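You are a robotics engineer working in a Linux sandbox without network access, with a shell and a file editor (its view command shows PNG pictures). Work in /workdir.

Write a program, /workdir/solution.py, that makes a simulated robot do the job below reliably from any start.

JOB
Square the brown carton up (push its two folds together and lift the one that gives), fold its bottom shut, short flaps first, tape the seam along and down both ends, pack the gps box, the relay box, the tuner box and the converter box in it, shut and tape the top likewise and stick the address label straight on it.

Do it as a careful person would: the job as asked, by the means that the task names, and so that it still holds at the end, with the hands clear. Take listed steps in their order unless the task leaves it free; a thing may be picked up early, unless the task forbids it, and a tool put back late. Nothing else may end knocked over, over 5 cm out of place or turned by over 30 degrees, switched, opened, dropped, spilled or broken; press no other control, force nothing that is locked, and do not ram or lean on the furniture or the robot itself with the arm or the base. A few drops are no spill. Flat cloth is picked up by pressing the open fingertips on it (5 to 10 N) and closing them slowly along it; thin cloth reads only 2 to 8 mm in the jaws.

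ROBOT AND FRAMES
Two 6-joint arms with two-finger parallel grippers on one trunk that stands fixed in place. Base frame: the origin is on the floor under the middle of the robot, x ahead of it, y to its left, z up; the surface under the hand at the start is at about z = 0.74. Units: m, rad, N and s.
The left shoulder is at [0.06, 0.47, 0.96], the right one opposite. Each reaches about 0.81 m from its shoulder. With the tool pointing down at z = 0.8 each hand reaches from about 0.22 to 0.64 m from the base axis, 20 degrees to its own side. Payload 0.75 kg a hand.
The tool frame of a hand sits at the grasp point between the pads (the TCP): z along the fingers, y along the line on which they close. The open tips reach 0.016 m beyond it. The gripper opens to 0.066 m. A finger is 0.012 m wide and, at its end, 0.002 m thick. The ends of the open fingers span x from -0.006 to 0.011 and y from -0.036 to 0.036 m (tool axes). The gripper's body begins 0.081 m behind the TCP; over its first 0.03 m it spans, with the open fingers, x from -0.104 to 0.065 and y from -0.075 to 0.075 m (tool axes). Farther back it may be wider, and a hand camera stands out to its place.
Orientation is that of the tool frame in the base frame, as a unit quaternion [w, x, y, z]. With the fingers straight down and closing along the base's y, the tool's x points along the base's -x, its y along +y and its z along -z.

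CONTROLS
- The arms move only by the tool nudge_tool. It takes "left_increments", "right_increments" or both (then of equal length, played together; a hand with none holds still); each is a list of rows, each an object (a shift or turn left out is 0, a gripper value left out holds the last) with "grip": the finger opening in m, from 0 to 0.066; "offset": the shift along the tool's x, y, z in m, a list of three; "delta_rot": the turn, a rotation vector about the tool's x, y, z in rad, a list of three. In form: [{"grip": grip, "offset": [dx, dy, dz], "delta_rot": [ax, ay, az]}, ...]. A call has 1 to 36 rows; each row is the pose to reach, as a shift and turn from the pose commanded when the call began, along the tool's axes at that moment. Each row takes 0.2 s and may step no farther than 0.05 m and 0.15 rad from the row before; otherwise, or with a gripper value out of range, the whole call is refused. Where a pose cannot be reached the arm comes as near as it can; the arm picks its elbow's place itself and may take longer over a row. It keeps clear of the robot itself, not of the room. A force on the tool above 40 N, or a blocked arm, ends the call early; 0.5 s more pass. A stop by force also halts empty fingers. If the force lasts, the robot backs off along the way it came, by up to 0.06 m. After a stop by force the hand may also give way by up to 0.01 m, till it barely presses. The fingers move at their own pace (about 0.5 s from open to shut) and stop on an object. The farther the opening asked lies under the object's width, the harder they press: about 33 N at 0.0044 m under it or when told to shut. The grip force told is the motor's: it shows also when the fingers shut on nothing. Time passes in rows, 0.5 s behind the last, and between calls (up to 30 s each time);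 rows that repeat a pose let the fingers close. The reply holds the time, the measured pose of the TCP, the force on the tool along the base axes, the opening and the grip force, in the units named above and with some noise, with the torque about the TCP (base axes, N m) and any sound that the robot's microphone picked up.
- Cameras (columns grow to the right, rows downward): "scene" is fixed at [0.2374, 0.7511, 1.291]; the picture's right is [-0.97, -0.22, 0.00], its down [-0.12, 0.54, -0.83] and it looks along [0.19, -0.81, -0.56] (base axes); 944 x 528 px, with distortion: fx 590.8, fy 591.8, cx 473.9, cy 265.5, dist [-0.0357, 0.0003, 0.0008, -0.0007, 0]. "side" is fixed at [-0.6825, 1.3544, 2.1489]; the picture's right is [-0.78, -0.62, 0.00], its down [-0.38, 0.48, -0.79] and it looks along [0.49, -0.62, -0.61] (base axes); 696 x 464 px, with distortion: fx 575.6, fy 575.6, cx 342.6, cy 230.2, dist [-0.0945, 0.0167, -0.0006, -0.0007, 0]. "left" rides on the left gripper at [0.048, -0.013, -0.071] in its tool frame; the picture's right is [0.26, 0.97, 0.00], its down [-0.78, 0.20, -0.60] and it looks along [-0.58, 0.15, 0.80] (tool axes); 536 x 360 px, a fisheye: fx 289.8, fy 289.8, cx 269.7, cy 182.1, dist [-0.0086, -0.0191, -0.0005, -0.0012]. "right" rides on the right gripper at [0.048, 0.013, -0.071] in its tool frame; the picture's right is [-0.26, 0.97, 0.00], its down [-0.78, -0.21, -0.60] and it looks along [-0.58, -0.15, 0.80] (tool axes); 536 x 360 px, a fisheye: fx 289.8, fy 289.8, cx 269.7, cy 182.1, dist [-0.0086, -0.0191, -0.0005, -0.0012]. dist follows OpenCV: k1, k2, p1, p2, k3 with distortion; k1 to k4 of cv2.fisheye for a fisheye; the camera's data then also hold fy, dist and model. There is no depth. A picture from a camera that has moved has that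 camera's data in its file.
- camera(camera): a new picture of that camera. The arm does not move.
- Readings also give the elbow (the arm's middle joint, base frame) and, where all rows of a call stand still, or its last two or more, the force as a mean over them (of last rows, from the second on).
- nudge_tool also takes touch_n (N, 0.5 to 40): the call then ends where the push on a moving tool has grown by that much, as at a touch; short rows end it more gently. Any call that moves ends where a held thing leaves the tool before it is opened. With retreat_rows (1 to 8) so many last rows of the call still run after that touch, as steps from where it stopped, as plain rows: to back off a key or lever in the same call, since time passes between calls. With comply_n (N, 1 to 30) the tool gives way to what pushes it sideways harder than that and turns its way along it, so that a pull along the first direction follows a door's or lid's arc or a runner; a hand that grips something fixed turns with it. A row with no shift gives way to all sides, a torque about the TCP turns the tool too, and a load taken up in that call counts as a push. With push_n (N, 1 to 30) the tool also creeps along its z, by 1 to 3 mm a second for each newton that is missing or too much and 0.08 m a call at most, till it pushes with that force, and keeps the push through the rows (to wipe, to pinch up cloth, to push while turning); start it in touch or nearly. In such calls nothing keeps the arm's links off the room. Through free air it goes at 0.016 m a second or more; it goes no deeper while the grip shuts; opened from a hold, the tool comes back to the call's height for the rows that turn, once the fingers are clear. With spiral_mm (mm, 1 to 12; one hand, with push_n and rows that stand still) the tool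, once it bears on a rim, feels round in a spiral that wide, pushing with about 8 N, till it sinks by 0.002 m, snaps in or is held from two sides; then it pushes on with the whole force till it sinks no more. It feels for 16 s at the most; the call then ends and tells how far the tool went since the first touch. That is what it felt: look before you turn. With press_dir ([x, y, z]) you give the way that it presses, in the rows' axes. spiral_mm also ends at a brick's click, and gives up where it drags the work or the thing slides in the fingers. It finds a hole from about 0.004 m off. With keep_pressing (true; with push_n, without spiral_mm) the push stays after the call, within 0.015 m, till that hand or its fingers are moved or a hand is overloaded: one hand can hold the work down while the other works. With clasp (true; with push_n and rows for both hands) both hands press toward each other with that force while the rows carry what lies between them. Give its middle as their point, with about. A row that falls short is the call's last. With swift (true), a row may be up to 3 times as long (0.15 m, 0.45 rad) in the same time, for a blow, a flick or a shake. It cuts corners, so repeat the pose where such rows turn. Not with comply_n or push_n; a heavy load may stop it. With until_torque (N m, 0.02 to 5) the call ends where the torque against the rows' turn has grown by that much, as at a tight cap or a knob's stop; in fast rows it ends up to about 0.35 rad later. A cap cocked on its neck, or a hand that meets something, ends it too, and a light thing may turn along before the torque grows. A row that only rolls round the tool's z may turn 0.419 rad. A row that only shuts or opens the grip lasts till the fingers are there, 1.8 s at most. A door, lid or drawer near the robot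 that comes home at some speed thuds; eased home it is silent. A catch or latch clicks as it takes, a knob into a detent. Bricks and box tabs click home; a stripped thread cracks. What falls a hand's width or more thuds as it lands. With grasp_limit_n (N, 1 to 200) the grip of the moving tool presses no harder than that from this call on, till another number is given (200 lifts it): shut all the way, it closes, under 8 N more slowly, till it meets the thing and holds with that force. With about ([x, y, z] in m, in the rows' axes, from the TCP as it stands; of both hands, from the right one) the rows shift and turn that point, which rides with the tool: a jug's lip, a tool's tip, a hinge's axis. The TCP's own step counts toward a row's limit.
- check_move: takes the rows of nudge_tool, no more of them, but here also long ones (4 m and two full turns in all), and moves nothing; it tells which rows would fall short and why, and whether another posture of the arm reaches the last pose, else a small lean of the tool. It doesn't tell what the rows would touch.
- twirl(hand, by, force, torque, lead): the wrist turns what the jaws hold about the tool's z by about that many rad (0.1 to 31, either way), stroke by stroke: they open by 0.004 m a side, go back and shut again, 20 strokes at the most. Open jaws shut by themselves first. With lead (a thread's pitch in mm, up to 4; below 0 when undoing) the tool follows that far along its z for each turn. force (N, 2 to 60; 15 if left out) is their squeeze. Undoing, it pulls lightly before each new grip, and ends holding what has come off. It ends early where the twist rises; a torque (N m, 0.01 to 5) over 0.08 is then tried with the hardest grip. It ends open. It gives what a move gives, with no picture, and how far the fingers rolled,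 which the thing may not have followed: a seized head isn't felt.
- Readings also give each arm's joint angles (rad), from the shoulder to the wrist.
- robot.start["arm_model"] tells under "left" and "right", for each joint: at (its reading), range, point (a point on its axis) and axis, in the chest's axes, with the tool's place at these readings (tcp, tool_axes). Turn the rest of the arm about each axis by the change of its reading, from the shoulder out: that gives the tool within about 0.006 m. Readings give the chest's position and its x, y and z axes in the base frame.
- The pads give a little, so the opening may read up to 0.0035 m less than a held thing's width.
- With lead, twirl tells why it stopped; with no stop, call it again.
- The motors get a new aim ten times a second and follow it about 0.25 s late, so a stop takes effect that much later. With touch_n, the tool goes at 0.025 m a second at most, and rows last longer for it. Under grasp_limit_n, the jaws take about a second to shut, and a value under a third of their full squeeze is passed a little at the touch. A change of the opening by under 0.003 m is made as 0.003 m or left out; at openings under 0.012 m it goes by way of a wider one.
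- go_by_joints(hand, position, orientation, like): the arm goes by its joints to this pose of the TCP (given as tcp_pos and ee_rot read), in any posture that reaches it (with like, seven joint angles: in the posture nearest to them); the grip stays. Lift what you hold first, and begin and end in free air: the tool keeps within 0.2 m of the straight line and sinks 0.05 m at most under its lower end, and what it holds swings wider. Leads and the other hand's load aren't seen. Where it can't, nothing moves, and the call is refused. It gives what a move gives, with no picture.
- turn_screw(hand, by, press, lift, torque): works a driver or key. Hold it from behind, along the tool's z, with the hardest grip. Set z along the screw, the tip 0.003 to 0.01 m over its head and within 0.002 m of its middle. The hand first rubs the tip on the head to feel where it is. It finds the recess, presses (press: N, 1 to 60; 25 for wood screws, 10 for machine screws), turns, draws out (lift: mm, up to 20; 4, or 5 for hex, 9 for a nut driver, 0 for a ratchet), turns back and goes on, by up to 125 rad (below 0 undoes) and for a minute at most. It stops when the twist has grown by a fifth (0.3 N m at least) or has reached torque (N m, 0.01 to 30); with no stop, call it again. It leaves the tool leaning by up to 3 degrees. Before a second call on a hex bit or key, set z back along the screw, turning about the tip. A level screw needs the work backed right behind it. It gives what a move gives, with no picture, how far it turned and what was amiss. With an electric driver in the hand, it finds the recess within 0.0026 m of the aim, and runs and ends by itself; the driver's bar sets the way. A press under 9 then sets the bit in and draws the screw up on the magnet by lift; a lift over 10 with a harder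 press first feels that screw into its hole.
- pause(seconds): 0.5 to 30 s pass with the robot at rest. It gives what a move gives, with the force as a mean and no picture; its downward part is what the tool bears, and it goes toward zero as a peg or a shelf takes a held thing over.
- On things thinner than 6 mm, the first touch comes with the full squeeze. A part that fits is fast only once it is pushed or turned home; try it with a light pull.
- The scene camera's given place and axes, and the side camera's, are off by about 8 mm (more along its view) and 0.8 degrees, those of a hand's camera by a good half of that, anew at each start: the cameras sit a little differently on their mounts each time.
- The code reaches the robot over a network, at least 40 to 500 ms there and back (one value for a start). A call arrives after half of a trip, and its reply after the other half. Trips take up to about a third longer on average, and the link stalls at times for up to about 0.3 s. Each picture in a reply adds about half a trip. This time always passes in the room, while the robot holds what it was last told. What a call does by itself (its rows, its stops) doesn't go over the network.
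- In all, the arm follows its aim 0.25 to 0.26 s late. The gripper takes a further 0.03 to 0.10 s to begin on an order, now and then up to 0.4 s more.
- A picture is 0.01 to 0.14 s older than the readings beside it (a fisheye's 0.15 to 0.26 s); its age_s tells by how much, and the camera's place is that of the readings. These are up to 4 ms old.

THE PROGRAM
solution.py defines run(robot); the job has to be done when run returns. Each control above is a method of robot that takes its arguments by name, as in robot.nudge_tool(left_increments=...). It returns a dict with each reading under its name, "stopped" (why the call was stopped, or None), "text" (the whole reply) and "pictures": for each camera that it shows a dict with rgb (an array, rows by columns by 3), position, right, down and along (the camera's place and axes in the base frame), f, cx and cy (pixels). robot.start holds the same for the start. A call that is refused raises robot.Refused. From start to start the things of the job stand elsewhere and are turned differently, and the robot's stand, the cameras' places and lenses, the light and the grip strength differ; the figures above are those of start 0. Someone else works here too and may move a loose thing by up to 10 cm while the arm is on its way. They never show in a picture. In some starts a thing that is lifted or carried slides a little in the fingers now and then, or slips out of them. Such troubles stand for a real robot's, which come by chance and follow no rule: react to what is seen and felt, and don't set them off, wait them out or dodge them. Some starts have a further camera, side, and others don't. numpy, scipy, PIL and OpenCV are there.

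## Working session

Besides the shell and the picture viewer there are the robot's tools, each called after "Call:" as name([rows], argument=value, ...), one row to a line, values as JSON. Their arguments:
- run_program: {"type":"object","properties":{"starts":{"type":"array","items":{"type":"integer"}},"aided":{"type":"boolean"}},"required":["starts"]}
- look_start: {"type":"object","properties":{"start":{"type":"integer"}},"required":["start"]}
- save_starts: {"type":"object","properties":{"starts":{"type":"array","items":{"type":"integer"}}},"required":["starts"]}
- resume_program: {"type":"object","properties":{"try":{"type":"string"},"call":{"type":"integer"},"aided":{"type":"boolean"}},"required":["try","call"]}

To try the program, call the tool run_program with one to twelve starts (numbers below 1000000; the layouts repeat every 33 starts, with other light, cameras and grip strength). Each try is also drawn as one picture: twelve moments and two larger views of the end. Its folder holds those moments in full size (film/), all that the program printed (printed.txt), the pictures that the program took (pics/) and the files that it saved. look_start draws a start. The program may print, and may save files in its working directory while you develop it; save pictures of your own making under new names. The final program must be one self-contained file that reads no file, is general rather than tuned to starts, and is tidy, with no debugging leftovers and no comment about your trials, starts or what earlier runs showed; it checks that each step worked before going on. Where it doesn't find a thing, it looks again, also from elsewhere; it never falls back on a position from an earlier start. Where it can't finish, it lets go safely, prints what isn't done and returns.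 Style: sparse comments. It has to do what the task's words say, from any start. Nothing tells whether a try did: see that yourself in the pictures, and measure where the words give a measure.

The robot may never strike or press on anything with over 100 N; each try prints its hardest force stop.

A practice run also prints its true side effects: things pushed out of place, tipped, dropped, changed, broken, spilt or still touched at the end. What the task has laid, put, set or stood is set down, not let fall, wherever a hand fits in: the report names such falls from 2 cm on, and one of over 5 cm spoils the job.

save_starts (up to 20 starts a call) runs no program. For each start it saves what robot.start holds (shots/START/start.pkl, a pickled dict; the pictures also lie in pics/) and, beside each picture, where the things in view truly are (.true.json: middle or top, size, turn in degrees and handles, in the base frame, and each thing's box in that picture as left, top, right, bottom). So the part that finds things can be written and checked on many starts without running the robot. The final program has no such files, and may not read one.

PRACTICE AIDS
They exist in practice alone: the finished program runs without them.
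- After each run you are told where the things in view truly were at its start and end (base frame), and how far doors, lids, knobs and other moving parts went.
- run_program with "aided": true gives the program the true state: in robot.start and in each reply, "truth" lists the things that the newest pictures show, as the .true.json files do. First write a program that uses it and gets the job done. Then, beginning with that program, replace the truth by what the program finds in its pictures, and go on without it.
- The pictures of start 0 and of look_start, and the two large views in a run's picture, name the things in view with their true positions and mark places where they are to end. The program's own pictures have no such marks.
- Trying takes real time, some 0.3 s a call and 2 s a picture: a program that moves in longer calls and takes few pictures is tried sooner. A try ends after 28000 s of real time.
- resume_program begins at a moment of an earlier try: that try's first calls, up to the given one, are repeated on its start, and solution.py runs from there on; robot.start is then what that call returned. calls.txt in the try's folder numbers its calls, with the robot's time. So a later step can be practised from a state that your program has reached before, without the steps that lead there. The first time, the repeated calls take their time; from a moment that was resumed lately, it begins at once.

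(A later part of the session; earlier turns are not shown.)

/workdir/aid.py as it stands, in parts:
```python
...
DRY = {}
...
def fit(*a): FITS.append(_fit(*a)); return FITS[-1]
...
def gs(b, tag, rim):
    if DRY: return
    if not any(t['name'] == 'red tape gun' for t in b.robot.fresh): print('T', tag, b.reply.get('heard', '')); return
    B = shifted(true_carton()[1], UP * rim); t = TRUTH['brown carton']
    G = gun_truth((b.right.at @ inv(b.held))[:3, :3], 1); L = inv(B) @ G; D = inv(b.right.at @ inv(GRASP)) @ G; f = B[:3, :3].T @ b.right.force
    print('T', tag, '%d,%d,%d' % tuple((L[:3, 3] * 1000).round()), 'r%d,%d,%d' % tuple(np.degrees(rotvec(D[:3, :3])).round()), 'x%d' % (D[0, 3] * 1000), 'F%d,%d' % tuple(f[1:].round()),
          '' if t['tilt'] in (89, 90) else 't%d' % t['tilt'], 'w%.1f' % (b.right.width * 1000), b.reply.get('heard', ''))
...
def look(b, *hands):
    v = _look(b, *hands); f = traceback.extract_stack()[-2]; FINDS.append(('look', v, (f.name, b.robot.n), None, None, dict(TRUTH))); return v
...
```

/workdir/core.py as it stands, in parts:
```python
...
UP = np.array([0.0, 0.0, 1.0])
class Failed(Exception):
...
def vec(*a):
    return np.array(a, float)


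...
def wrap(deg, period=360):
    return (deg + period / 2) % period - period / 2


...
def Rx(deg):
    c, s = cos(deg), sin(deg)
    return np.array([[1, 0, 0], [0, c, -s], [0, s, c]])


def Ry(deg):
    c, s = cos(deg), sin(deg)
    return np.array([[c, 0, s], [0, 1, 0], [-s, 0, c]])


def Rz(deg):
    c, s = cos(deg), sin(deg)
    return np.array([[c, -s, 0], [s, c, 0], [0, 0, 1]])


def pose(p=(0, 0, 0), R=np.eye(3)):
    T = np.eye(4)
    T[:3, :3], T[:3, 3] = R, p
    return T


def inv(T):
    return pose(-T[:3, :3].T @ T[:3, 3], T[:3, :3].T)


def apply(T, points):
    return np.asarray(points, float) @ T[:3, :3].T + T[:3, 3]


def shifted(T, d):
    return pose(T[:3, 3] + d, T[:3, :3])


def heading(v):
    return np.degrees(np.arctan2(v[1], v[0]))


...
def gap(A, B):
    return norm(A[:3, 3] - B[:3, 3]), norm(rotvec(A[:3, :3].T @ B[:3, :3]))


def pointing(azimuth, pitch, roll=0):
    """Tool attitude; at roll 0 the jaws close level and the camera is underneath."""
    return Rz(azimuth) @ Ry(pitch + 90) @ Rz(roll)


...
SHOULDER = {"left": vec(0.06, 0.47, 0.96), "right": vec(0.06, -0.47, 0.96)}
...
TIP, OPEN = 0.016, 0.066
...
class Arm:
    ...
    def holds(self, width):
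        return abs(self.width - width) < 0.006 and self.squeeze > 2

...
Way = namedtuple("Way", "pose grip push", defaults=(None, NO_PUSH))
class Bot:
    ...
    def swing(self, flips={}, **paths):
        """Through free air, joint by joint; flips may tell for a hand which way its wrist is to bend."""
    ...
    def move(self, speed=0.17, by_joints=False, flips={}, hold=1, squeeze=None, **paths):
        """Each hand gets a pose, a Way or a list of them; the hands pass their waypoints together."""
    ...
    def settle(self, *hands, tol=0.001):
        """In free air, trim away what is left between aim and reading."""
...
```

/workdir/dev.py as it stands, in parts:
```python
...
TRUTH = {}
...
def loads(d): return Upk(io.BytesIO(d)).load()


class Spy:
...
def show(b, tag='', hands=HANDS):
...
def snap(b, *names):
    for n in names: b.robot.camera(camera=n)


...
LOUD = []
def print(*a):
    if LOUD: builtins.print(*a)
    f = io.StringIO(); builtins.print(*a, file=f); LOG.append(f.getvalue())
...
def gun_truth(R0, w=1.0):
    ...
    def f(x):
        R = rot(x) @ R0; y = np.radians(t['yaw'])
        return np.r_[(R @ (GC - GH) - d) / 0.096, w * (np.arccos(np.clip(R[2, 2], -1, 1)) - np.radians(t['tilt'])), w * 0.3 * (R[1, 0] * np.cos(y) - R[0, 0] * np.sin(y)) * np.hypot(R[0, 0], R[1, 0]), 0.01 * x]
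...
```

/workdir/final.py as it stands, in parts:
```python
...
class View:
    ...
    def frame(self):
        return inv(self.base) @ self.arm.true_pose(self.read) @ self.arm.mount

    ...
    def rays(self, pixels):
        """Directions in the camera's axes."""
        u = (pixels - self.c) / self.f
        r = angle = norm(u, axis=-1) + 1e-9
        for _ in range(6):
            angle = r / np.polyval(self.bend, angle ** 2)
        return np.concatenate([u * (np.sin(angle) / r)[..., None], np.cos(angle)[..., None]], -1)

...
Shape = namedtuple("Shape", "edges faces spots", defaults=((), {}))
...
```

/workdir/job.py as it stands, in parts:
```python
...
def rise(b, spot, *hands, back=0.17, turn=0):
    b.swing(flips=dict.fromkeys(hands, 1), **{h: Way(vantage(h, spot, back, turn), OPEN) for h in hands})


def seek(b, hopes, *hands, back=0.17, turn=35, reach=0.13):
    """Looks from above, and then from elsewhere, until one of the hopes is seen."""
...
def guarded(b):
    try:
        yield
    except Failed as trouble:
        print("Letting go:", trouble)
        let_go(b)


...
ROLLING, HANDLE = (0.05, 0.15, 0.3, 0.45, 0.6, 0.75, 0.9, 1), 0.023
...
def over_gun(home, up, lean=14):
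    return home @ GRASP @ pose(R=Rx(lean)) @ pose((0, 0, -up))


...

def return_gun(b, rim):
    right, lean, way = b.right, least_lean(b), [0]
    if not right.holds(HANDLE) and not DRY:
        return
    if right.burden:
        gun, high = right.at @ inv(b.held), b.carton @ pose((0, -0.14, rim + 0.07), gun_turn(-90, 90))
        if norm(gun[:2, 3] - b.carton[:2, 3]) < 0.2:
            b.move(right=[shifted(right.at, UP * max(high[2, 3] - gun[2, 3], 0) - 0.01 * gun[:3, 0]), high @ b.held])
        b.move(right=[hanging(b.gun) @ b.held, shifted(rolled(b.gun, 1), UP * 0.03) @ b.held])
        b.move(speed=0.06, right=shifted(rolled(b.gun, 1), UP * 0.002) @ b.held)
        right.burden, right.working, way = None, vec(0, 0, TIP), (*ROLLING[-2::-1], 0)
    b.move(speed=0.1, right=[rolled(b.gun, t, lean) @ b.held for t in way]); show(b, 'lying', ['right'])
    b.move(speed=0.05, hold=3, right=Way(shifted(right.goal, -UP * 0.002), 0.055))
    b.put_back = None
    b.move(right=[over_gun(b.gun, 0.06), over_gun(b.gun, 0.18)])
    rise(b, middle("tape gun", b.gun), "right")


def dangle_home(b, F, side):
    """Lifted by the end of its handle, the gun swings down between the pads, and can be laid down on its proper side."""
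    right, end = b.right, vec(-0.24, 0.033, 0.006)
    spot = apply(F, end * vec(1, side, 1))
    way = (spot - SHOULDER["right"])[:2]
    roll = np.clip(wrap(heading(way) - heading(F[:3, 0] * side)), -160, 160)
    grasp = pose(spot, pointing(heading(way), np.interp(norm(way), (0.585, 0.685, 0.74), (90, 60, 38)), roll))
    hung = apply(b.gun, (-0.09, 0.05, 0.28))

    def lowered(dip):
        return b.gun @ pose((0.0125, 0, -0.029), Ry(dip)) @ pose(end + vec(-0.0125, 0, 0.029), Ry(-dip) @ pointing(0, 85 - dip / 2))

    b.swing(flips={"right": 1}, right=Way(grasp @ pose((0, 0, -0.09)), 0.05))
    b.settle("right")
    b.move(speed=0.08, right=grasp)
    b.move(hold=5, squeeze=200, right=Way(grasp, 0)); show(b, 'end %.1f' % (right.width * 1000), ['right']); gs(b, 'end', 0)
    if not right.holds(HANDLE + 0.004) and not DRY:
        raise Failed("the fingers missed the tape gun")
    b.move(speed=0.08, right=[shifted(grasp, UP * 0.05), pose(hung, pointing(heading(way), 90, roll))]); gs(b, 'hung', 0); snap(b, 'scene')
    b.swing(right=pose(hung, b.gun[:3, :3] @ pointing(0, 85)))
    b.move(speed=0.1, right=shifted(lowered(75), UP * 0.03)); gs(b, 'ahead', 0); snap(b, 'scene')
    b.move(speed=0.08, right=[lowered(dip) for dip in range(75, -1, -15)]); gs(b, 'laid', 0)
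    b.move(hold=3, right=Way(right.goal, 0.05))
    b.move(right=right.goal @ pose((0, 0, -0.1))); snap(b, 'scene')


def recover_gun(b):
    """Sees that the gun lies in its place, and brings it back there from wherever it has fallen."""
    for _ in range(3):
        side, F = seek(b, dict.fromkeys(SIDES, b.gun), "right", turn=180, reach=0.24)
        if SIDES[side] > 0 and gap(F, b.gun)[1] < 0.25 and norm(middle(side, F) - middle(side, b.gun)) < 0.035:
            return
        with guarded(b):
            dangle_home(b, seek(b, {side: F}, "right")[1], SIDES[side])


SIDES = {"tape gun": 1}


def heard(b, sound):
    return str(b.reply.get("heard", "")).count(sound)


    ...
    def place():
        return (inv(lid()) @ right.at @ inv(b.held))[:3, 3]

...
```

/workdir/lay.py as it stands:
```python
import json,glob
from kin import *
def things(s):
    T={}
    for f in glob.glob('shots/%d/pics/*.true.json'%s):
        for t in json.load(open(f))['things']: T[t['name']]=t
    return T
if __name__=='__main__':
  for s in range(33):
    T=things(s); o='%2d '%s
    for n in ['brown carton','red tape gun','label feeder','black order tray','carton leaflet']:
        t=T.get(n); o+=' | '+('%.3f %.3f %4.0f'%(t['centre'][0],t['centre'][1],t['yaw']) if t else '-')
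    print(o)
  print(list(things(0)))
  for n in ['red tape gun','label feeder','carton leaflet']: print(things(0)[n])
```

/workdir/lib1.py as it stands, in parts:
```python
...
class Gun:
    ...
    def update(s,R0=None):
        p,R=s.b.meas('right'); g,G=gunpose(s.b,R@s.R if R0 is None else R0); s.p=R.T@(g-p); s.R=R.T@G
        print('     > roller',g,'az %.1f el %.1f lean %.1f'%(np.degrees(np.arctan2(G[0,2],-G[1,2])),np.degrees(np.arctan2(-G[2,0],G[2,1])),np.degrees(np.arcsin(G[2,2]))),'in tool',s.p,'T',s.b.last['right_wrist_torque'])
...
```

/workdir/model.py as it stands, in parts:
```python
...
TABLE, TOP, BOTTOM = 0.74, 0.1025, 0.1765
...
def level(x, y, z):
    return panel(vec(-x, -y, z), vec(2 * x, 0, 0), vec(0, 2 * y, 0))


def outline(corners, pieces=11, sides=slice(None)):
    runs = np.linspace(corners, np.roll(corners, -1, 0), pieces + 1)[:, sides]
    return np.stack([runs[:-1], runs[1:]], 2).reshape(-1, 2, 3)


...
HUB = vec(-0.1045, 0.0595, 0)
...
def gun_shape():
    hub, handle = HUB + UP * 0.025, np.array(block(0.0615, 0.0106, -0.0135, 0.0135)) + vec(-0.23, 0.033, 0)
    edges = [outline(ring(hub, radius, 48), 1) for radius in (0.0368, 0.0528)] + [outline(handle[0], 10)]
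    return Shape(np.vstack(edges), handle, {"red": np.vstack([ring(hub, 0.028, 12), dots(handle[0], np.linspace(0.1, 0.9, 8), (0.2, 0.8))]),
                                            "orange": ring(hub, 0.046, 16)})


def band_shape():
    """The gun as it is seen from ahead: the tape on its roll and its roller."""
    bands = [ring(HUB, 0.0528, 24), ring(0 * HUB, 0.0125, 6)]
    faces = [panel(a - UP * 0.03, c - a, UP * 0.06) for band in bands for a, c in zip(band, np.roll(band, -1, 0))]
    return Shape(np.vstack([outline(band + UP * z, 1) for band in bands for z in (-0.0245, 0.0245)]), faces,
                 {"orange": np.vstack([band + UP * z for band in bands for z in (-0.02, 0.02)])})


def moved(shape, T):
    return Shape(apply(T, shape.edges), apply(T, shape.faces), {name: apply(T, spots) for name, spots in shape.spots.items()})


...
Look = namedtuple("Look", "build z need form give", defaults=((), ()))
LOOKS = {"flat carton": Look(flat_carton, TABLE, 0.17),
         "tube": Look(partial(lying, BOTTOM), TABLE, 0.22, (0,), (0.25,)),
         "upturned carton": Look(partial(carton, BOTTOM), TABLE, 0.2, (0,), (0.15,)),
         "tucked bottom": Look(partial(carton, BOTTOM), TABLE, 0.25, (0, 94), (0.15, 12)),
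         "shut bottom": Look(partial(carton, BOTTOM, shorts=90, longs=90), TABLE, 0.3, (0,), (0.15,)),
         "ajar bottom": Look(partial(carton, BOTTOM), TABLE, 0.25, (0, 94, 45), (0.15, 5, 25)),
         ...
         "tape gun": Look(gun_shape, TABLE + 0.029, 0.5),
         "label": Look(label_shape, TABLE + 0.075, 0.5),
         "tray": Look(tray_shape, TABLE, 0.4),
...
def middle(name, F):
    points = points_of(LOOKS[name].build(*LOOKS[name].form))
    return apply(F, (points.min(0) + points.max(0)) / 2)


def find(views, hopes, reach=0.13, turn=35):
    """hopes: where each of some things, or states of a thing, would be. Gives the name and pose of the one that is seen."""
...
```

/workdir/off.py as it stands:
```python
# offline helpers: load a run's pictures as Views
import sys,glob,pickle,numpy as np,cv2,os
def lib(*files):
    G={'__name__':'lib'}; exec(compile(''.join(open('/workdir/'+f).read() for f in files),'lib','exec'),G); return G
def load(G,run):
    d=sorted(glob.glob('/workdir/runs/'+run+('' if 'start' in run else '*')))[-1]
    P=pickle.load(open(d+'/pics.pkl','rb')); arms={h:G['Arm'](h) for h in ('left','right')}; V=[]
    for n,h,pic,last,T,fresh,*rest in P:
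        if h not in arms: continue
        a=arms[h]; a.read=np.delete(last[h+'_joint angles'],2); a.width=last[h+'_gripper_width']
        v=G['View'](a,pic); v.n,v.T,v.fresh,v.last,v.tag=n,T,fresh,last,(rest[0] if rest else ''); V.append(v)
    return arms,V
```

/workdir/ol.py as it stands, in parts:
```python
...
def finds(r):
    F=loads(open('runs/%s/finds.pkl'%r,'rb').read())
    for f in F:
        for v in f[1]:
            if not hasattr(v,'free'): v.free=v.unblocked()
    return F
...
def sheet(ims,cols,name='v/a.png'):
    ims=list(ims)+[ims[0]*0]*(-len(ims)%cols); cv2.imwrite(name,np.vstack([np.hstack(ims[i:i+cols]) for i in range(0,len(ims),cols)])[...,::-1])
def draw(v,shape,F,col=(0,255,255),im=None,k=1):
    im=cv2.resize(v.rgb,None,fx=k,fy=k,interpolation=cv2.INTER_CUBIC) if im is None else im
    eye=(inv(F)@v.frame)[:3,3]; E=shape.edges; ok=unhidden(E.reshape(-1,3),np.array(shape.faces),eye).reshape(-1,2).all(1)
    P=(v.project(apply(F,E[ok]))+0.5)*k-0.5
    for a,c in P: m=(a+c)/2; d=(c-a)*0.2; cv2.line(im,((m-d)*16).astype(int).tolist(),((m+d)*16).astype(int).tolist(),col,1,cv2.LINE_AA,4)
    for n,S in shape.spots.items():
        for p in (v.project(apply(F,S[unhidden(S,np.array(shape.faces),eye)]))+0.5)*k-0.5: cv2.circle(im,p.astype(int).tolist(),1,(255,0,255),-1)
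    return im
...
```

View /tmp/m.png

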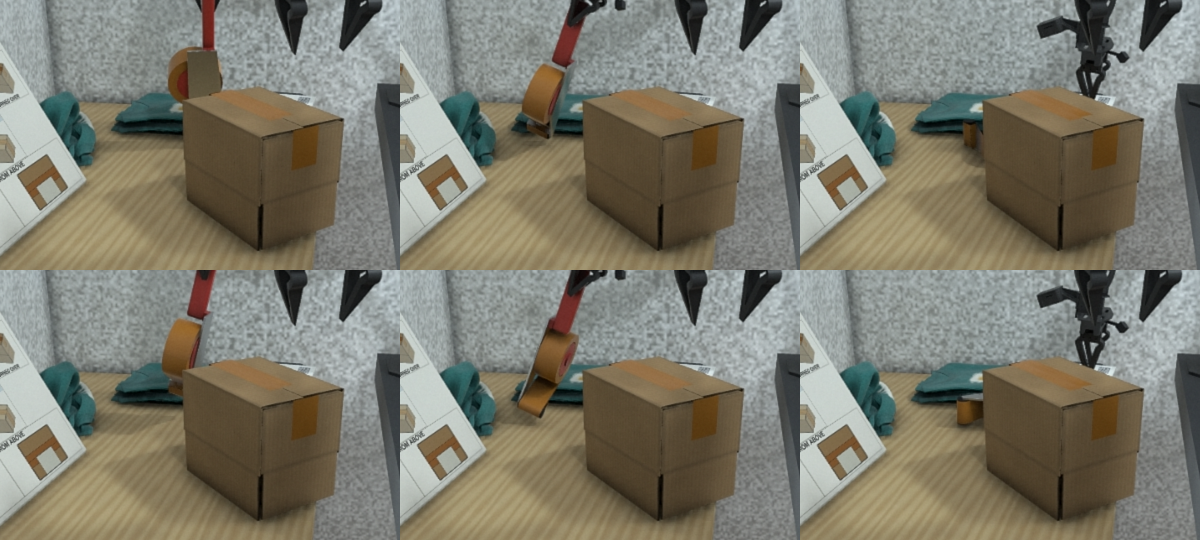

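View /tmp/n.png

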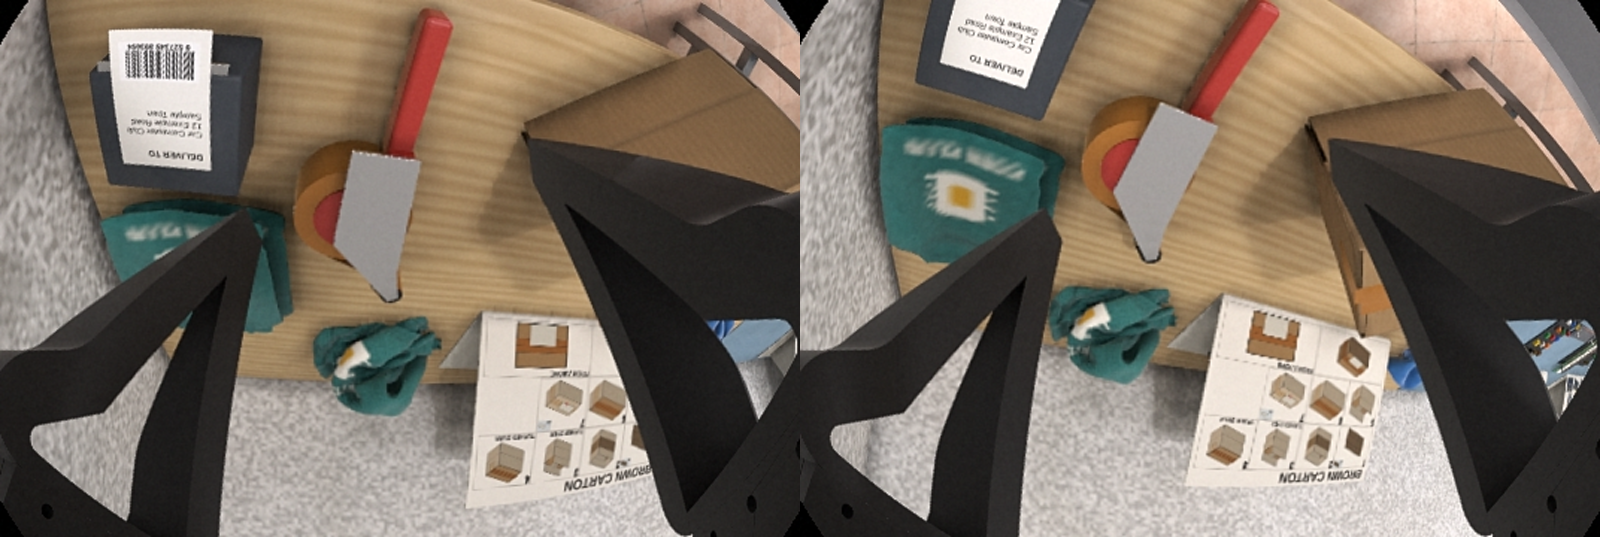

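```bash
cd /workdir; cat ol.py | head -40 | cut -c1-200; cat > /tmp/k.py <<'E'
exec(open('/workdir/ol.py').read())
FS=loads(open('/workdir/runs/146_start76/finds.pkl','rb').read())
L=[f for f in FS if f[0]=='look'][-2:]
v=L[0][1][0]; t=L[0][5]['red tape gun']; print(t)
c=vec(*t['centre']); h=vec(*t['handles'][0]); R=Rz(heading(c-h)+10.25); F=pose(c-R@vec(-0.141,-0.05,0),R); print(F[:3,3],heading(F[:3,0]))
def back(px,z):
    d=v.frame[:3,:3]@v.rays(np.array(px)*536/800); o=v.frame[:3,3]; return apply(inv(F),o+d*(z-o[2])/d[2]).round(4)
for px in ((352,152),(421,158),(400,293),(385,301),(335,250)): print(back(px,0.798))
for px in ((420,10),(447,14),(390,152),(415,157)): print(back(px,0.7825))
for px in ((294,215),(313,218)): print(back(px,0.794))
E
python3 /tmp/k.py
```

```text
import off,sys,glob,builtins,time
G=off.lib('core.py','dev.py','see.py','cal.py','fit.py','model.py','job.py'); globals().update({k:v for k,v in G.items() if k[:2]!='__'}); print=builtins.print
st=pickle.load(open('shots/1/start.pkl','rb'))
def nominal(h):
    a=Arm(h); a.read=np.delete(st[h+'_joint angles'],2); a.width=0.066; View(a,st['pictures'][h]); return a.mount
def finds(r):
    F=loads(open('runs/%s/finds.pkl'%r,'rb').read())
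    for f in F:
        for v in f[1]:
            if not hasattr(v,'free'): v.free=v.unblocked()
    return F
def ortho(v,z=0.74,x=(0.2,0.8),y=(-0.55,0.55),res=0.001):
    X,Y=np.meshgrid(np.arange(x[1],x[0],-res),np.arange(y[1],y[0],-res),indexing='ij'); p=v.project(np.dstack([X,Y,X*0+z])).astype(np.float32)
    return cv2.remap(v.rgb,p,None,cv2.INTER_CUBIC),cv2.remap(v.free,p,None,cv2.INTER_NEAREST)
def sheet(ims,cols,name='v/a.png'):
    ims=list(ims)+[ims[0]*0]*(-len(ims)%cols); cv2.imwrite(name,np.vstack([np.hstack(ims[i:i+cols]) for i in range(0,len(ims),cols)])[...,::-1])
def draw(v,shape,F,col=(0,255,255),im=None,k=1):
    im=cv2.resize(v.rgb,None,fx=k,fy=k,interpolation=cv2.INTER_CUBIC) if im is None else im
    eye=(inv(F)@v.frame)[:3,3]; E=shape.edges; ok=unhidden(E.reshape(-1,3),np.array(shape.faces),eye).reshape(-1,2).all(1)
    P=(v.project(apply(F,E[ok]))+0.5)*k-0.5
    for a,c in P: m=(a+c)/2; d=(c-a)*0.2; cv2.line(im,((m-d)*16).astype(int).tolist(),((m+d)*16).astype(int).tolist(),col,1,cv2.LINE_AA,4)
    for n,S in shape.spots.items():
        for p in (v.project(apply(F,S[unhidden(S,np.array(shape.faces),eye)]))+0.5)*k-0.5: cv2.circle(im,p.astype(int).tolist(),1,(255,0,255),-1)
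    return im
def err(T,F): D=inv(T)@F; return np.r_[D[:3,3]*1000,wrap(heading(D[:3,0]),180)].round(1)

def crop(v,F,z,x,y,res):
    X,Y=np.meshgrid(np.arange(x[1],x[0],-res),np.arange(y[1],y[0],-res),indexing='ij'); p=v.project(apply(F,np.dstack([X,Y,X*0+z]))).astype(np.float32)
    return cv2.remap(v.rgb,p,None,cv2.INTER_CUBIC).astype(float),cv2.remap(v.free,p,None,cv2.INTER_NEAREST)
def mean(views,F,*a):
    c=[crop(v,F,*a) for v in views]; S=np.array([np.where(m[...,None]>0,i,np.nan) for i,m in c if m.mean()>0.5]); return np.uint8(np.clip(np.nan_to_num(np.nanmedian(S,0)),0,255))
import warnings; warnings.simplefilter('ignore')
def tbox(T,name): t=T[name+' box']; return pose((*t['centre'][:2],t['foot_top_z'][0]),Rz(t['yaw']+(0 if name=='gps' else 90)))
def cartons(r):
    taped_=False
    for i,f in enumerate(finds(r)):
        if f[0]=='held': taped_=True
        if f[0]!='carton' or len(f[1])>6: continue
        s=f[3][0].replace('half shut','tucked')
        if not s.startswith('shut'): taped_=False
{'name': 'red tape gun', 'centre': [0.464, -0.336, 0.767], 'size': [0.307, 0.125, 0.058], 'yaw': -4.0, 'tilt': 176, 'foot_top_z': [0.727, 0.808], 'handles': [[0.372, -0.313, 0.761]]}
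[ 0.608  -0.2954  0.767 ] -3.7862434679264854
[-0.1775 -0.0635  0.031 ]
[-0.1835 -0.0105  0.031 ]
[-0.0069  0.0224  0.031 ]
[0.011  0.0102 0.031 ]
[-0.063  -0.0573  0.031 ]
[-0.2937 -0.0439  0.0155]
[-0.296  -0.0259  0.0155]
[-0.1729 -0.0317  0.0155]
[-0.1726 -0.0105  0.0155]
[-0.0979 -0.1     0.027 ]
[-0.0973 -0.0829  0.027 ]
```

```bash
cd /workdir; cat > /tmp/k.py <<'E'
exec(open('/workdir/ol.py').read())
FS=loads(open('/workdir/runs/146_start76/finds.pkl','rb').read())
L=[f for f in FS if f[0]=='look'][-2:]
v=L[0][1][0]; TRUTH.update(L[0][5]); F=gun_truth(Rx(180)); F=shifted(F,(0.005,0.011,0)); print(F.round(3))
def back(px,z):
    C=inv(F)@v.frame; d=C[:3,:3]@v.rays(np.array(px)*536/800); o=C[:3,3]; return (o+d*(z-o[2])/d[2]).round(4)
for px in ((352,152),(421,158),(400,293),(385,301),(335,250)): print(back(px,-0.029))
for px in ((420,10),(447,14),(390,152),(415,157)): print(back(px,-0.0135))
for px in ((294,215),(313,218)): print(back(px,-0.025))
E
python3 /tmp/k.py
```

```text
[[ 0.996 -0.065  0.068  0.613]
 [-0.066 -0.998  0.013 -0.284]
 [ 0.067 -0.018 -0.998  0.777]
 [ 0.     0.     0.     1.   ]]
[-0.1764  0.0737 -0.029 ]
[-0.1828  0.0198 -0.029 ]
[-0.0186 -0.0084 -0.029 ]
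[-0.0024  0.0039 -0.029 ]
[-0.0681  0.0684 -0.029 ]
[-0.2941  0.0526 -0.0135]
[-0.2965  0.0338 -0.0135]
[-0.1734  0.0418 -0.0135]
[-0.1734  0.0205 -0.0135]
[-0.1001  0.1109 -0.025 ]
[-0.0998  0.0937 -0.025 ]
```

```bash
cd /workdir; python3 - <<'E'
s=open('model.py').read()
def rep(a,b):
    global s
    assert s.count(a)==1,(a,s.count(a)); s=s.replace(a,b)
rep('''def band_shape():''','''def overturned_gun():
    """On its other side a steel plate covers half of the roll, and the handle dips."""
    gun, plate = gun_shape(), level(0.055, 0.0275, 0.029) + vec(-0.123, 0.046, 0)
    shape = Shape(np.vstack([gun.edges, outline(plate, sides=[0, 2, 3])]), [*gun.faces, plate], gun.spots)
    return moved(shape, pose(UP * 0.007, Ry(-4) @ np.diag([1, -1, 1])))


def band_shape():''')
rep('''         "label": Look(''','''         "overturned tape gun": Look(overturned_gun, TABLE + 0.029, 0.5),
         "label": Look(''')
open('model.py','w').write(s)
E
cat > /tmp/k.py <<'E'
exec(open('/workdir/ol.py').read())
FS=finds('146_start76')
L=[f for f in FS if f[0]=='look']
home=pose((0.614,-0.3418,0.769),Rz(-2)); ims=[]
names=("tape gun","overturned tape gun")
V=[l[1] for l in L]+[f[1] for f in finds('141_start52') if f[0]=='look' and len(f[1])==1][-3:]
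for v in V:
    o=''; t=time.time()
    for n in names:
        f=fit(v,LOOKS[n].build,home,(0.24,0.24,0.001,0,0,np.pi)); o+=' | %4.0f %s %s %.0f'%(f.score,f.support.round(2),f.pose[:2,3].round(3),heading(f.pose[:3,0]))
    print(o,'%.1fs'%(time.time()-t))
    n,F=find(v,dict.fromkeys(names,home),0.24,180)
    ims.append(draw(v[0],LOOKS[n].build(),F) if n else v[0].rgb)
sheet(ims,3,'/tmp/m.png')
E
python3 /tmp/k.py
```

```text
 |  333 [0.63 0.92 0.61] [ 0.675 -0.355] -75 |  161 [0.32 0.84 0.58] [ 0.821 -0.284] -51 3.5s
 |  501 [0.84 0.88 0.83] [ 0.682 -0.353] -74 |  209 [0.37 0.75 0.75] [ 0.828 -0.272] -46 3.4s
 |  608 [0.89 0.96 0.67] [ 0.616 -0.345] -2 |  167 [0.45 0.93 0.  ] [ 0.156 -0.332] 179 3.5s
 |  274 [0.94 0.94 0.  ] [ 0.145 -0.268] 179 |  441 [0.76 0.89 0.34] [ 0.611 -0.283] -3 3.5s
 |  240 [0.93 0.94 0.  ] [ 0.144 -0.27 ] 179 |  454 [0.75 0.92 0.5 ] [ 0.612 -0.283] -3 2.8s
 |   26 [0.24 0.   0.77] [ 0.577 -0.25 ] -126 |   14 [0.14 0.27 0.84] [ 0.548 -0.367] 179 2.9s
 |   30 [0.13 0.8  0.  ] [ 0.546 -0.511] -157 |   37 [0.15 0.81 0.  ] [ 0.64  -0.621] -141 2.9s
 |  180 [0.53 0.92 0.63] [ 0.825 -0.282] 55 |   26 [0.29 0.01 0.52] [ 0.537 -0.365] 154 2.9s
```

View /tmp/m.png

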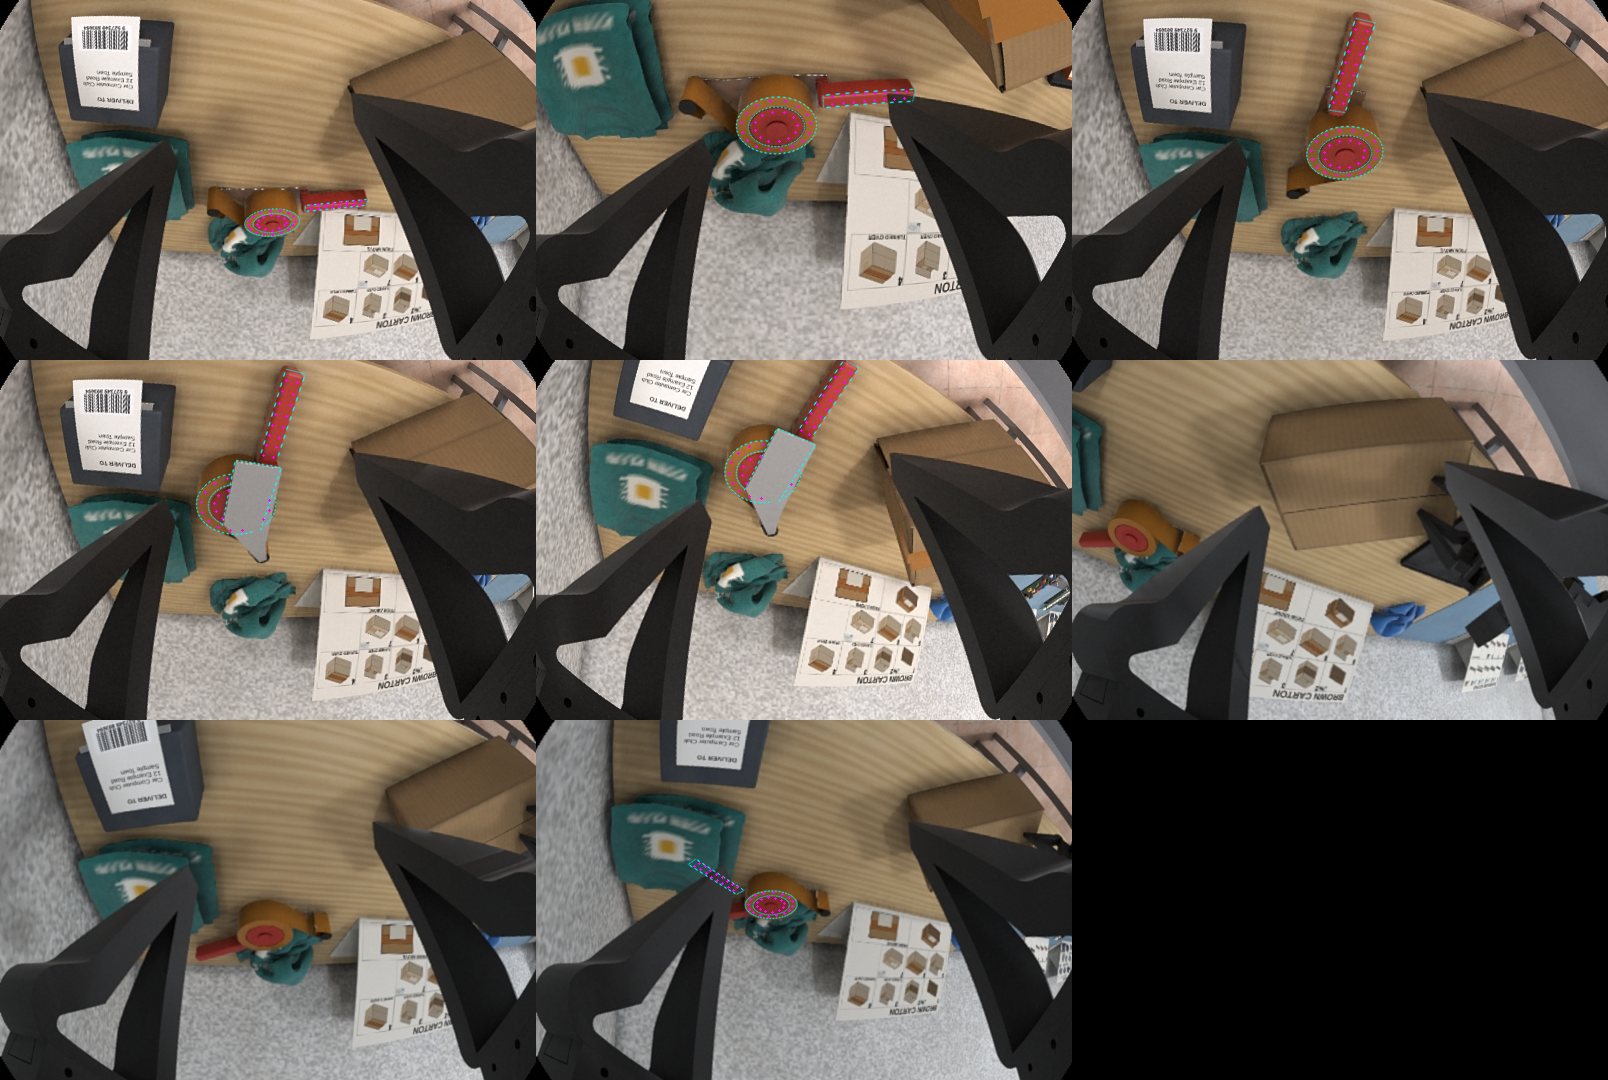

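```bash
cd /workdir; python3 - <<'E'
s=open('job.py').read()
def rep(a,b):
    global s
    assert s.count(a)==1,(a,s.count(a)); s=s.replace(a,b)
i=s.index('def recover_gun(b):'); j=s.index('def heard(')
s=s[:i]+'''def recover_gun(b):
    """Sees that the gun lies in its place, and brings it back there from wherever it has fallen."""
    sides = {"tape gun": 1, "overturned tape gun": -1}
    for _ in range(4):
        rise(b, middle("tape gun", b.gun), "right")
        seen = find(look(b, "right"), {"tape gun": b.gun}, 0.05, 20)[1]
        if seen is not None and np.all(np.less(gap(seen, b.gun), (0.04, 0.25))):
            return
        with guarded(b):
            name, F = seek(b, dict.fromkeys(sides, pose((0.73, -0.3, 0))), "right", turn=180, reach=0.3)
            name, F = seek(b, dict.fromkeys(sides, F), "right", turn=180, reach=0.1)
            dangle_home(b, F, sides[name])
    print("Not done: the tape gun is not back in its place.")


'''+s[j:]
rep('''    spot = apply(F, end * vec(1, side, 1))
''','''    spot = apply(F, end * vec(1, side, side > 0))
''')
rep('''    b.move(right=[over_gun(b.gun, 0.06), over_gun(b.gun, 0.18)])
    rise(b, middle("tape gun", b.gun), "right")
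''','''    b.move(right=[over_gun(b.gun, 0.06), over_gun(b.gun, 0.18)])
''')
rep('''            return_gun(b, rim)
        state = inspect''','''            return_gun(b, rim)
        recover_gun(b)
        state = inspect''')
open('job.py','w').write(s)
E
cat > x.py <<'E'
def exp(b):
    LOUD.append(1)
    show(b, 'x')
    recover_gun(b); show(b, 'done')
E
X=x.py ./go 141_start52 194 'exp(b)'; python3 dry.py 141_start52:194 2>&1 | tail -22 | cut -c1-200
```

```text
141_start52:194 t2 r M5.6@0 q5 0.02@0 ymin -0.53@0 gun 
```

Call:
resume_program(try="141_start52", call=194, aided=true)

```text
start 52: the program ran to its end; ended at 485 s after 32 calls; force stops 0; side effects: none; picture: runs/147_start52/film.png
truly, at the start (base frame, m): brown carton middle [0.405, 0.036, 0.742], turned -89.0 degrees; gps box middle [0.515, 0.409, 0.76], turned -178.0 degrees; brown carton inside top [0.361, 0.035, 0.818], turned -89.0 degrees; relay box middle [0.426, 0.398, 0.757], turned -178.0 degrees; tuner box middle [0.522, 0.286, 0.756], turned -178.0 degrees; converter box middle [0.43, 0.276, 0.762], turned -178.0 degrees; address label middle [0.371, -0.496, 0.815], turned -83.0 degrees; brown carton back bottom flap middle [0.32, -0.116, 0.751], turned to 0.0 degrees (shut 90.0, open 0.0); black order tray middle [0.473, 0.339, 0.747], turned -178.0 degrees; brown carton back wall middle [0.409, -0.114, 0.751], turned to 178.0 degrees (shut 90.0, open 0.0); brown carton front bottom flap middle [0.317, 0.034, 0.742], turned to 0.0 degrees (shut 90.0, open 0.0); brown carton back top flap middle [0.498, -0.111, 0.751], turned to 0.0 degrees (shut 90.0, open 0.0); brown carton left bottom flap middle [0.32, 0.069, 0.748], turned to 0.0 degrees (shut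 90.0, open 0.0); brown carton left wall middle [0.404, 0.071, 0.748], turned to 2.0 degrees (shut 90.0, open 0.0); brown carton front top flap middle [0.494, 0.038, 0.742], turned to 0.0 degrees (shut 90.0, open 0.0); brown carton left top flap middle [0.489, 0.073, 0.748], turned to 0.0 degrees (shut 90.0, open 0.0)
truly, at the end (base frame, m): brown carton middle [0.346, -0.111, 0.866], turned -42.0 degrees; gps box middle [0.515, 0.409, 0.76], turned -178.0 degrees; brown carton inside top [0.397, -0.054, 0.911], turned -42.0 degrees; relay box middle [0.426, 0.398, 0.757], turned -178.0 degrees; tuner box middle [0.522, 0.286, 0.756], turned -178.0 degrees; converter box middle [0.43, 0.276, 0.762], turned -178.0 degrees; address label middle [0.371, -0.496, 0.815], turned -83.0 degrees; brown carton left bottom flap middle [0.342, -0.004, 0.908], turned to 98.4 degrees (shut 90.0, open 0.0); brown carton left wall middle [0.314, 0.021, 0.866], turned to 89.8 degrees (shut 90.0, open 0.0); brown carton back bottom flap middle [0.423, -0.025, 0.917], turned to 90.9 degrees (shut 90.0, open 0.0); brown carton front bottom flap middle [0.371, -0.083, 0.917], turned to 90.9 degrees (shut 90.0, open 0.0); brown carton back wall middle [0.449, 0.003, 0.866], turned to 90.2 degrees (shut 90.0, open 0.0); brown carton left top flap middle [0.314, 0.021, 0.782], turned to 0.0 degrees (shut 90.0, open 0.0); label feeder middle [0.396, -0.493, 0.777], turned -83.0 degrees; brown carton back top flap middle [0.448, 0.002, 0.778], turned to 2.1 degrees (shut 90.0, open 0.0); brown carton front top flap middle [0.346, -0.111, 0.778], turned to 0.7 degrees (shut 90.0, open 0.0)
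truly, parts that move: brown carton back bottom flap turns from 90 (shut) to 0 (open) degrees: 0 at the start, 0 to 91.1 on the way, 90.9 at the end; brown carton back wall turns from 90 (shut) to 0 (open) degrees: 178 at the start, 45 to 178 on the way, 90.2 at the end; brown carton front bottom flap turns from 90 (shut) to 0 (open) degrees: 0 at the start, -1.4 to 91 on the way, 90.9 at the end; brown carton back top flap turns from 90 (shut) to 0 (open) degrees: 0 at the start, -0.7 to 5 on the way, 2.1 at the end; brown carton left bottom flap turns from 90 (shut) to 0 (open) degrees: 0 at the start, -0.2 to 149.1 on the way, 98.4 at the end; brown carton left wall turns from 90 (shut) to 0 (open) degrees: 2 at the start, 2 to 135 on the way, 89.8 at the end; brown carton front top flap turns from 90 (shut) to 0 (open) degrees: 0 at the start, 0 to 5.8 on the way, 0.7 at the end; brown carton left top flap turns from 90 (shut) to 0 (open) degrees: 0 at the start, 0 to 0 on the way, 0 at the end
x [194 t441] l-1,0,0 F-2,2,-1 r1,0,-1 F2,2,-1 | kbf=91 fbf=91 ftf=1 lbf=98 lw=90 rbf=98 346,-111,866 y-42 t90
   find tape gun: NONE (-178 .05 .00 .22) err 48,-69,-349 -9.1 TRULY tape gun FAR
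Letting go: the right hand cannot reach [ 0.4   -0.314  0.245]
   find tape gun: NONE (-223 .05 .00 .26) err 74,16,-349 34.0 TRULY tape gun FAR
Letting go: the right hand cannot reach [ 0.4   -0.314  0.245]
   find tape gun: NONE (-221 .10 .00 .15) err 94,-55,-349 46.7 TRULY tape gun FAR
Letting go: the right hand cannot reach [ 0.4   -0.314  0.245]
   find tape gun: NONE (-223 .09 .00 .16) err 96,-54,-349 46.7 TRULY tape gun FAR
Letting go: the right hand cannot reach [ 0.4   -0.314  0.245]
Not done: the tape gun is not back in its place.
done [226 t485] l0,0,0 F-1,0,0 r1,0,-1 F-1,2,2 | ktf=2
```

```bash
cd /workdir; sed -i 's/pose((0.73, -0.3, 0))/pose((0.73, -0.3, TABLE))/' job.py; X=x.py ./go 141_start52 194 'exp(b)'
```

```text
(no output)
```

Call:
resume_program(try="141_start52", call=194, aided=true)

```text
start 52: the program ran to its end; ended at 580 s after 64 calls; force stops 0; side effects: none; picture: runs/148_start52/film.png
truly, at the start (base frame, m): brown carton middle [0.405, 0.036, 0.742], turned -89.0 degrees; gps box middle [0.515, 0.409, 0.76], turned -178.0 degrees; brown carton inside top [0.361, 0.035, 0.818], turned -89.0 degrees; relay box middle [0.426, 0.398, 0.757], turned -178.0 degrees; tuner box middle [0.522, 0.286, 0.756], turned -178.0 degrees; converter box middle [0.43, 0.276, 0.762], turned -178.0 degrees; address label middle [0.371, -0.496, 0.815], turned -83.0 degrees; brown carton back bottom flap middle [0.32, -0.116, 0.751], turned to 0.0 degrees (shut 90.0, open 0.0); black order tray middle [0.473, 0.339, 0.747], turned -178.0 degrees; brown carton back wall middle [0.409, -0.114, 0.751], turned to 178.0 degrees (shut 90.0, open 0.0); brown carton front bottom flap middle [0.317, 0.034, 0.742], turned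 to 0.0 degrees (shut 90.0, open 0.0); brown carton back top flap middle [0.498, -0.111, 0.751], turned to 0.0 degrees (shut 90.0, open 0.0); brown carton left bottom flap middle [0.32, 0.069, 0.748], turned to 0.0 degrees (shut 90.0, open 0.0); brown carton left wall middle [0.404, 0.071, 0.748], turned to 2.0 degrees (shut 90.0, open 0.0); brown carton front top flap middle [0.494, 0.038, 0.742], turned to 0.0 degrees (shut 90.0, open 0.0); brown carton left top flap middle [0.489, 0.073, 0.748], turned to 0.0 degrees (shut 90.0, open 0.0)
truly, at the end (base frame, m): brown carton middle [0.346, -0.111, 0.866], turned -42.0 degrees; gps box middle [0.515, 0.409, 0.76], turned -178.0 degrees; brown carton inside top [0.397, -0.054, 0.911], turned -42.0 degrees; relay box middle [0.426, 0.398, 0.757], turned -178.0 degrees; tuner box middle [0.522, 0.286, 0.756], turned -178.0 degrees; converter box middle [0.43, 0.276, 0.762], turned -178.0 degrees; address label middle [0.371, -0.496, 0.815], turned -83.0 degrees; brown carton left bottom flap middle [0.342, -0.004, 0.908], turned to 98.4 degrees (shut 90.0, open 0.0); brown carton left wall middle [0.314, 0.021, 0.866], turned to 89.8 degrees (shut 90.0, open 0.0); brown carton back bottom flap middle [0.423, -0.025, 0.917], turned to 90.9 degrees (shut 90.0, open 0.0); brown carton front bottom flap middle [0.371, -0.083, 0.917], turned to 90.9 degrees (shut 90.0, open 0.0); brown carton back wall middle [0.449, 0.003, 0.866], turned to 90.2 degrees (shut 90.0, open 0.0); red tape gun middle [0.76, -0.343, 0.77], turned 123.0 degrees; folded teal t-shirt middle [0.656, -0.543, 0.771], turned -90.0 degrees; brown carton left top flap middle [0.314, 0.021, 0.782], turned to 0.0 degrees (shut 90.0, open 0.0); brown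 carton right bottom flap middle [0.452, -0.104, 0.908], turned to 98.5 degrees (shut 90.0, open 0.0)
truly, parts that move: brown carton back bottom flap turns from 90 (shut) to 0 (open) degrees: 0 at the start, 0 to 90.9 on the way, 90.9 at the end; brown carton back wall turns from 90 (shut) to 0 (open) degrees: 178 at the start, 90.2 to 178 on the way, 90.2 at the end; brown carton front bottom flap turns from 90 (shut) to 0 (open) degrees: 0 at the start, 0 to 90.9 on the way, 90.9 at the end; brown carton back top flap turns from 90 (shut) to 0 (open) degrees: 0 at the start, 0 to 2.1 on the way, 2.1 at the end; brown carton left bottom flap turns from 90 (shut) to 0 (open) degrees: 0 at the start, 0 to 98.4 on the way, 98.4 at the end; brown carton left wall turns from 90 (shut) to 0 (open) degrees: 2 at the start, 2 to 89.8 on the way, 89.8 at the end; brown carton front top flap turns from 90 (shut) to 0 (open) degrees: 0 at the start, 0 to 0.7 on the way, 0.7 at the end; brown carton left top flap turns from 90 (shut) to 0 (open) degrees: 0 at the start, 0 to 0 on the way, 0 at the end
x [194 t441] l-1,0,0 F-1,3,-2 r1,0,-1 F1,1,-2 | kbf=91 fbf=91 ftf=1 lbf=98 lw=90 rbf=98 346,-111,866 y-42 t90
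   find tape gun: NONE (-218 .06 .00 .26) err 73,13,-349 34.2 TRULY tape gun FAR
   find tape gun: ok (141 .57 .87 .65) (85 .39 .59 .62) err 27,121,-349 -31.6 FAR
   find tape gun: ok (403 .64 .94 .70) (156 .47 .83 .64) err 21,113,-348 -26.3 FAR
Letting go: the right hand cannot reach [ 0.802 -0.432  0.787]
   find tape gun: NONE (-215 .09 .00 .16) err -176,156,-1 60.9 TRULY tape gun FAR
   find tape gun: ok (141 .53 .88 .60) (77 .35 .73 .56) err -78,-42,-1 -46.4 FAR
   find tape gun: ok (384 .64 .94 .68) (105 .23 .83 .40) err -6,16,0 -0.4 FAR
Letting go: the right hand cannot reach [ 0.803 -0.431  0.787]
   find tape gun: NONE (-221 .05 .00 .26) err -98,82,-1 59.9 TRULY tape gun FAR
   find tape gun: ok (155 .56 .89 .66) (92 .38 .73 .62) err -76,-40,-1 -46.1 FAR
   find tape gun: ok (381 .64 .93 .67) (101 .20 .83 .54) err -5,16,0 -0.4 FAR
Letting go: the right hand cannot reach [ 0.803 -0.431  0.787]
   find tape gun: NONE (-217 .10 .00 .15) err -145,135,-1 72.3 TRULY tape gun FAR
   find tape gun: ok (139 .56 .88 .61) (81 .38 .73 .57) err -62,-36,-1 -38.7 FAR
   find tape gun: ok (372 .63 .93 .69) (97 .21 .82 .44) err -6,16,0 -0.4 FAR
Letting go: the right hand cannot reach [ 0.803 -0.431  0.787]
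Not done: the tape gun is not back in its place.
done [258 t580] l0,0,0 F1,-1,0 r-1,1,3 F1,0,-3 |
```

```bash
cd /workdir; python3 - <<'E'
s=open('job.py').read()
i=s.index('def dangle_home(b'); j=s.index('def recover_gun(')
s=s[:i]+'''def reaching(spot, roll=0):
    """From above, leaning outward as far as the distance asks."""
    way = (spot - SHOULDER["right"])[:2]
    return pose(spot, pointing(heading(way), np.interp(norm(way), (0.585, 0.685, 0.74), (90, 60, 38)), roll))


def draw_in(b, hub):
    """Slides the gun nearer under a finger on its roll."""
    start, end = (reaching(p + UP * 0.029) @ pose((0, 0, -TIP)) for p in (hub, vec(0.55, -0.27, hub[2])))
    b.swing(flips={"right": 1}, right=Way(shifted(start, UP * 0.06), 0))
    b.settle("right")
    b.move(speed=0.06, right=[start, *(Way(T, push=-UP * 9) for T in (start, end)), end]); gs(b, 'drawn', 0)
    b.move(right=shifted(end, UP * 0.08))


def dangle_home(b, handle, azimuth):
    """Lifted by the end of its handle, the gun swings down between the pads, and can be laid on its proper side."""
    right, way, hung = b.right, heading(handle - SHOULDER["right"]), apply(b.gun, (-0.09, 0.05, 0.28))
    roll = np.clip(wrap(way - azimuth), -160, 160)
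    grasp = reaching(handle, roll)

    def lowered(dip):
        return b.gun @ pose(vec(0.0125, 0, -0.029) + Ry(dip) @ vec(-0.2525, 0.033, 0.035), pointing(0, 85 - dip / 2))

    b.swing(flips={"right": 1}, right=Way(grasp @ pose((0, 0, -0.09)), 0.05))
    b.settle("right")
    b.move(speed=0.08, right=grasp)
    b.move(hold=5, squeeze=200, right=Way(grasp, 0)); show(b, 'end %.1f' % (right.width * 1000), ['right'])
    if not right.holds(HANDLE + 0.004) and not DRY:
        raise Failed("the fingers missed the tape gun")
    b.move(speed=0.08, right=[shifted(grasp, UP * 0.05), pose(hung, pointing(way, 90, roll))]); snap(b, 'scene')  #D
    b.swing(right=pose(hung, b.gun[:3, :3] @ pointing(0, 85)))
    b.move(speed=0.08, right=[shifted(lowered(75), UP * 0.03), *map(lowered, range(75, -1, -15))])
    b.move(hold=3, right=Way(right.goal, 0.05))
    b.move(right=right.goal @ pose((0, 0, -0.1)))


'''+s[j:]
s=s.replace("""pose(hung, pointing(way, 90, roll))]); snap(b, 'scene')  #D""","pose(hung, pointing(way, 90, roll))])")
a='''            dangle_home(b, F, sides[name])
'''
assert a in s
s=s.replace(a,'''            side = sides[name]
            handle, hub = apply(F, np.array([(-0.24, 0.033, 0.006 * (side > 0)), HUB]) * vec(1, side, 1))
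            if norm((handle - SHOULDER["right"])[:2]) > 0.7:
                draw_in(b, hub)
            else:
                dangle_home(b, handle, heading(F[:3, 0] * side))
''')
s=s.replace('''    for _ in range(4):
        rise(b, middle("tape gun", b.gun), "right")''','''    for _ in range(5):
        rise(b, middle("tape gun", b.gun), "right")''')
open('job.py','w').write(s)
E
X=x.py ./go 141_start52 194 'exp(b)'
```

```text
(no output)
```

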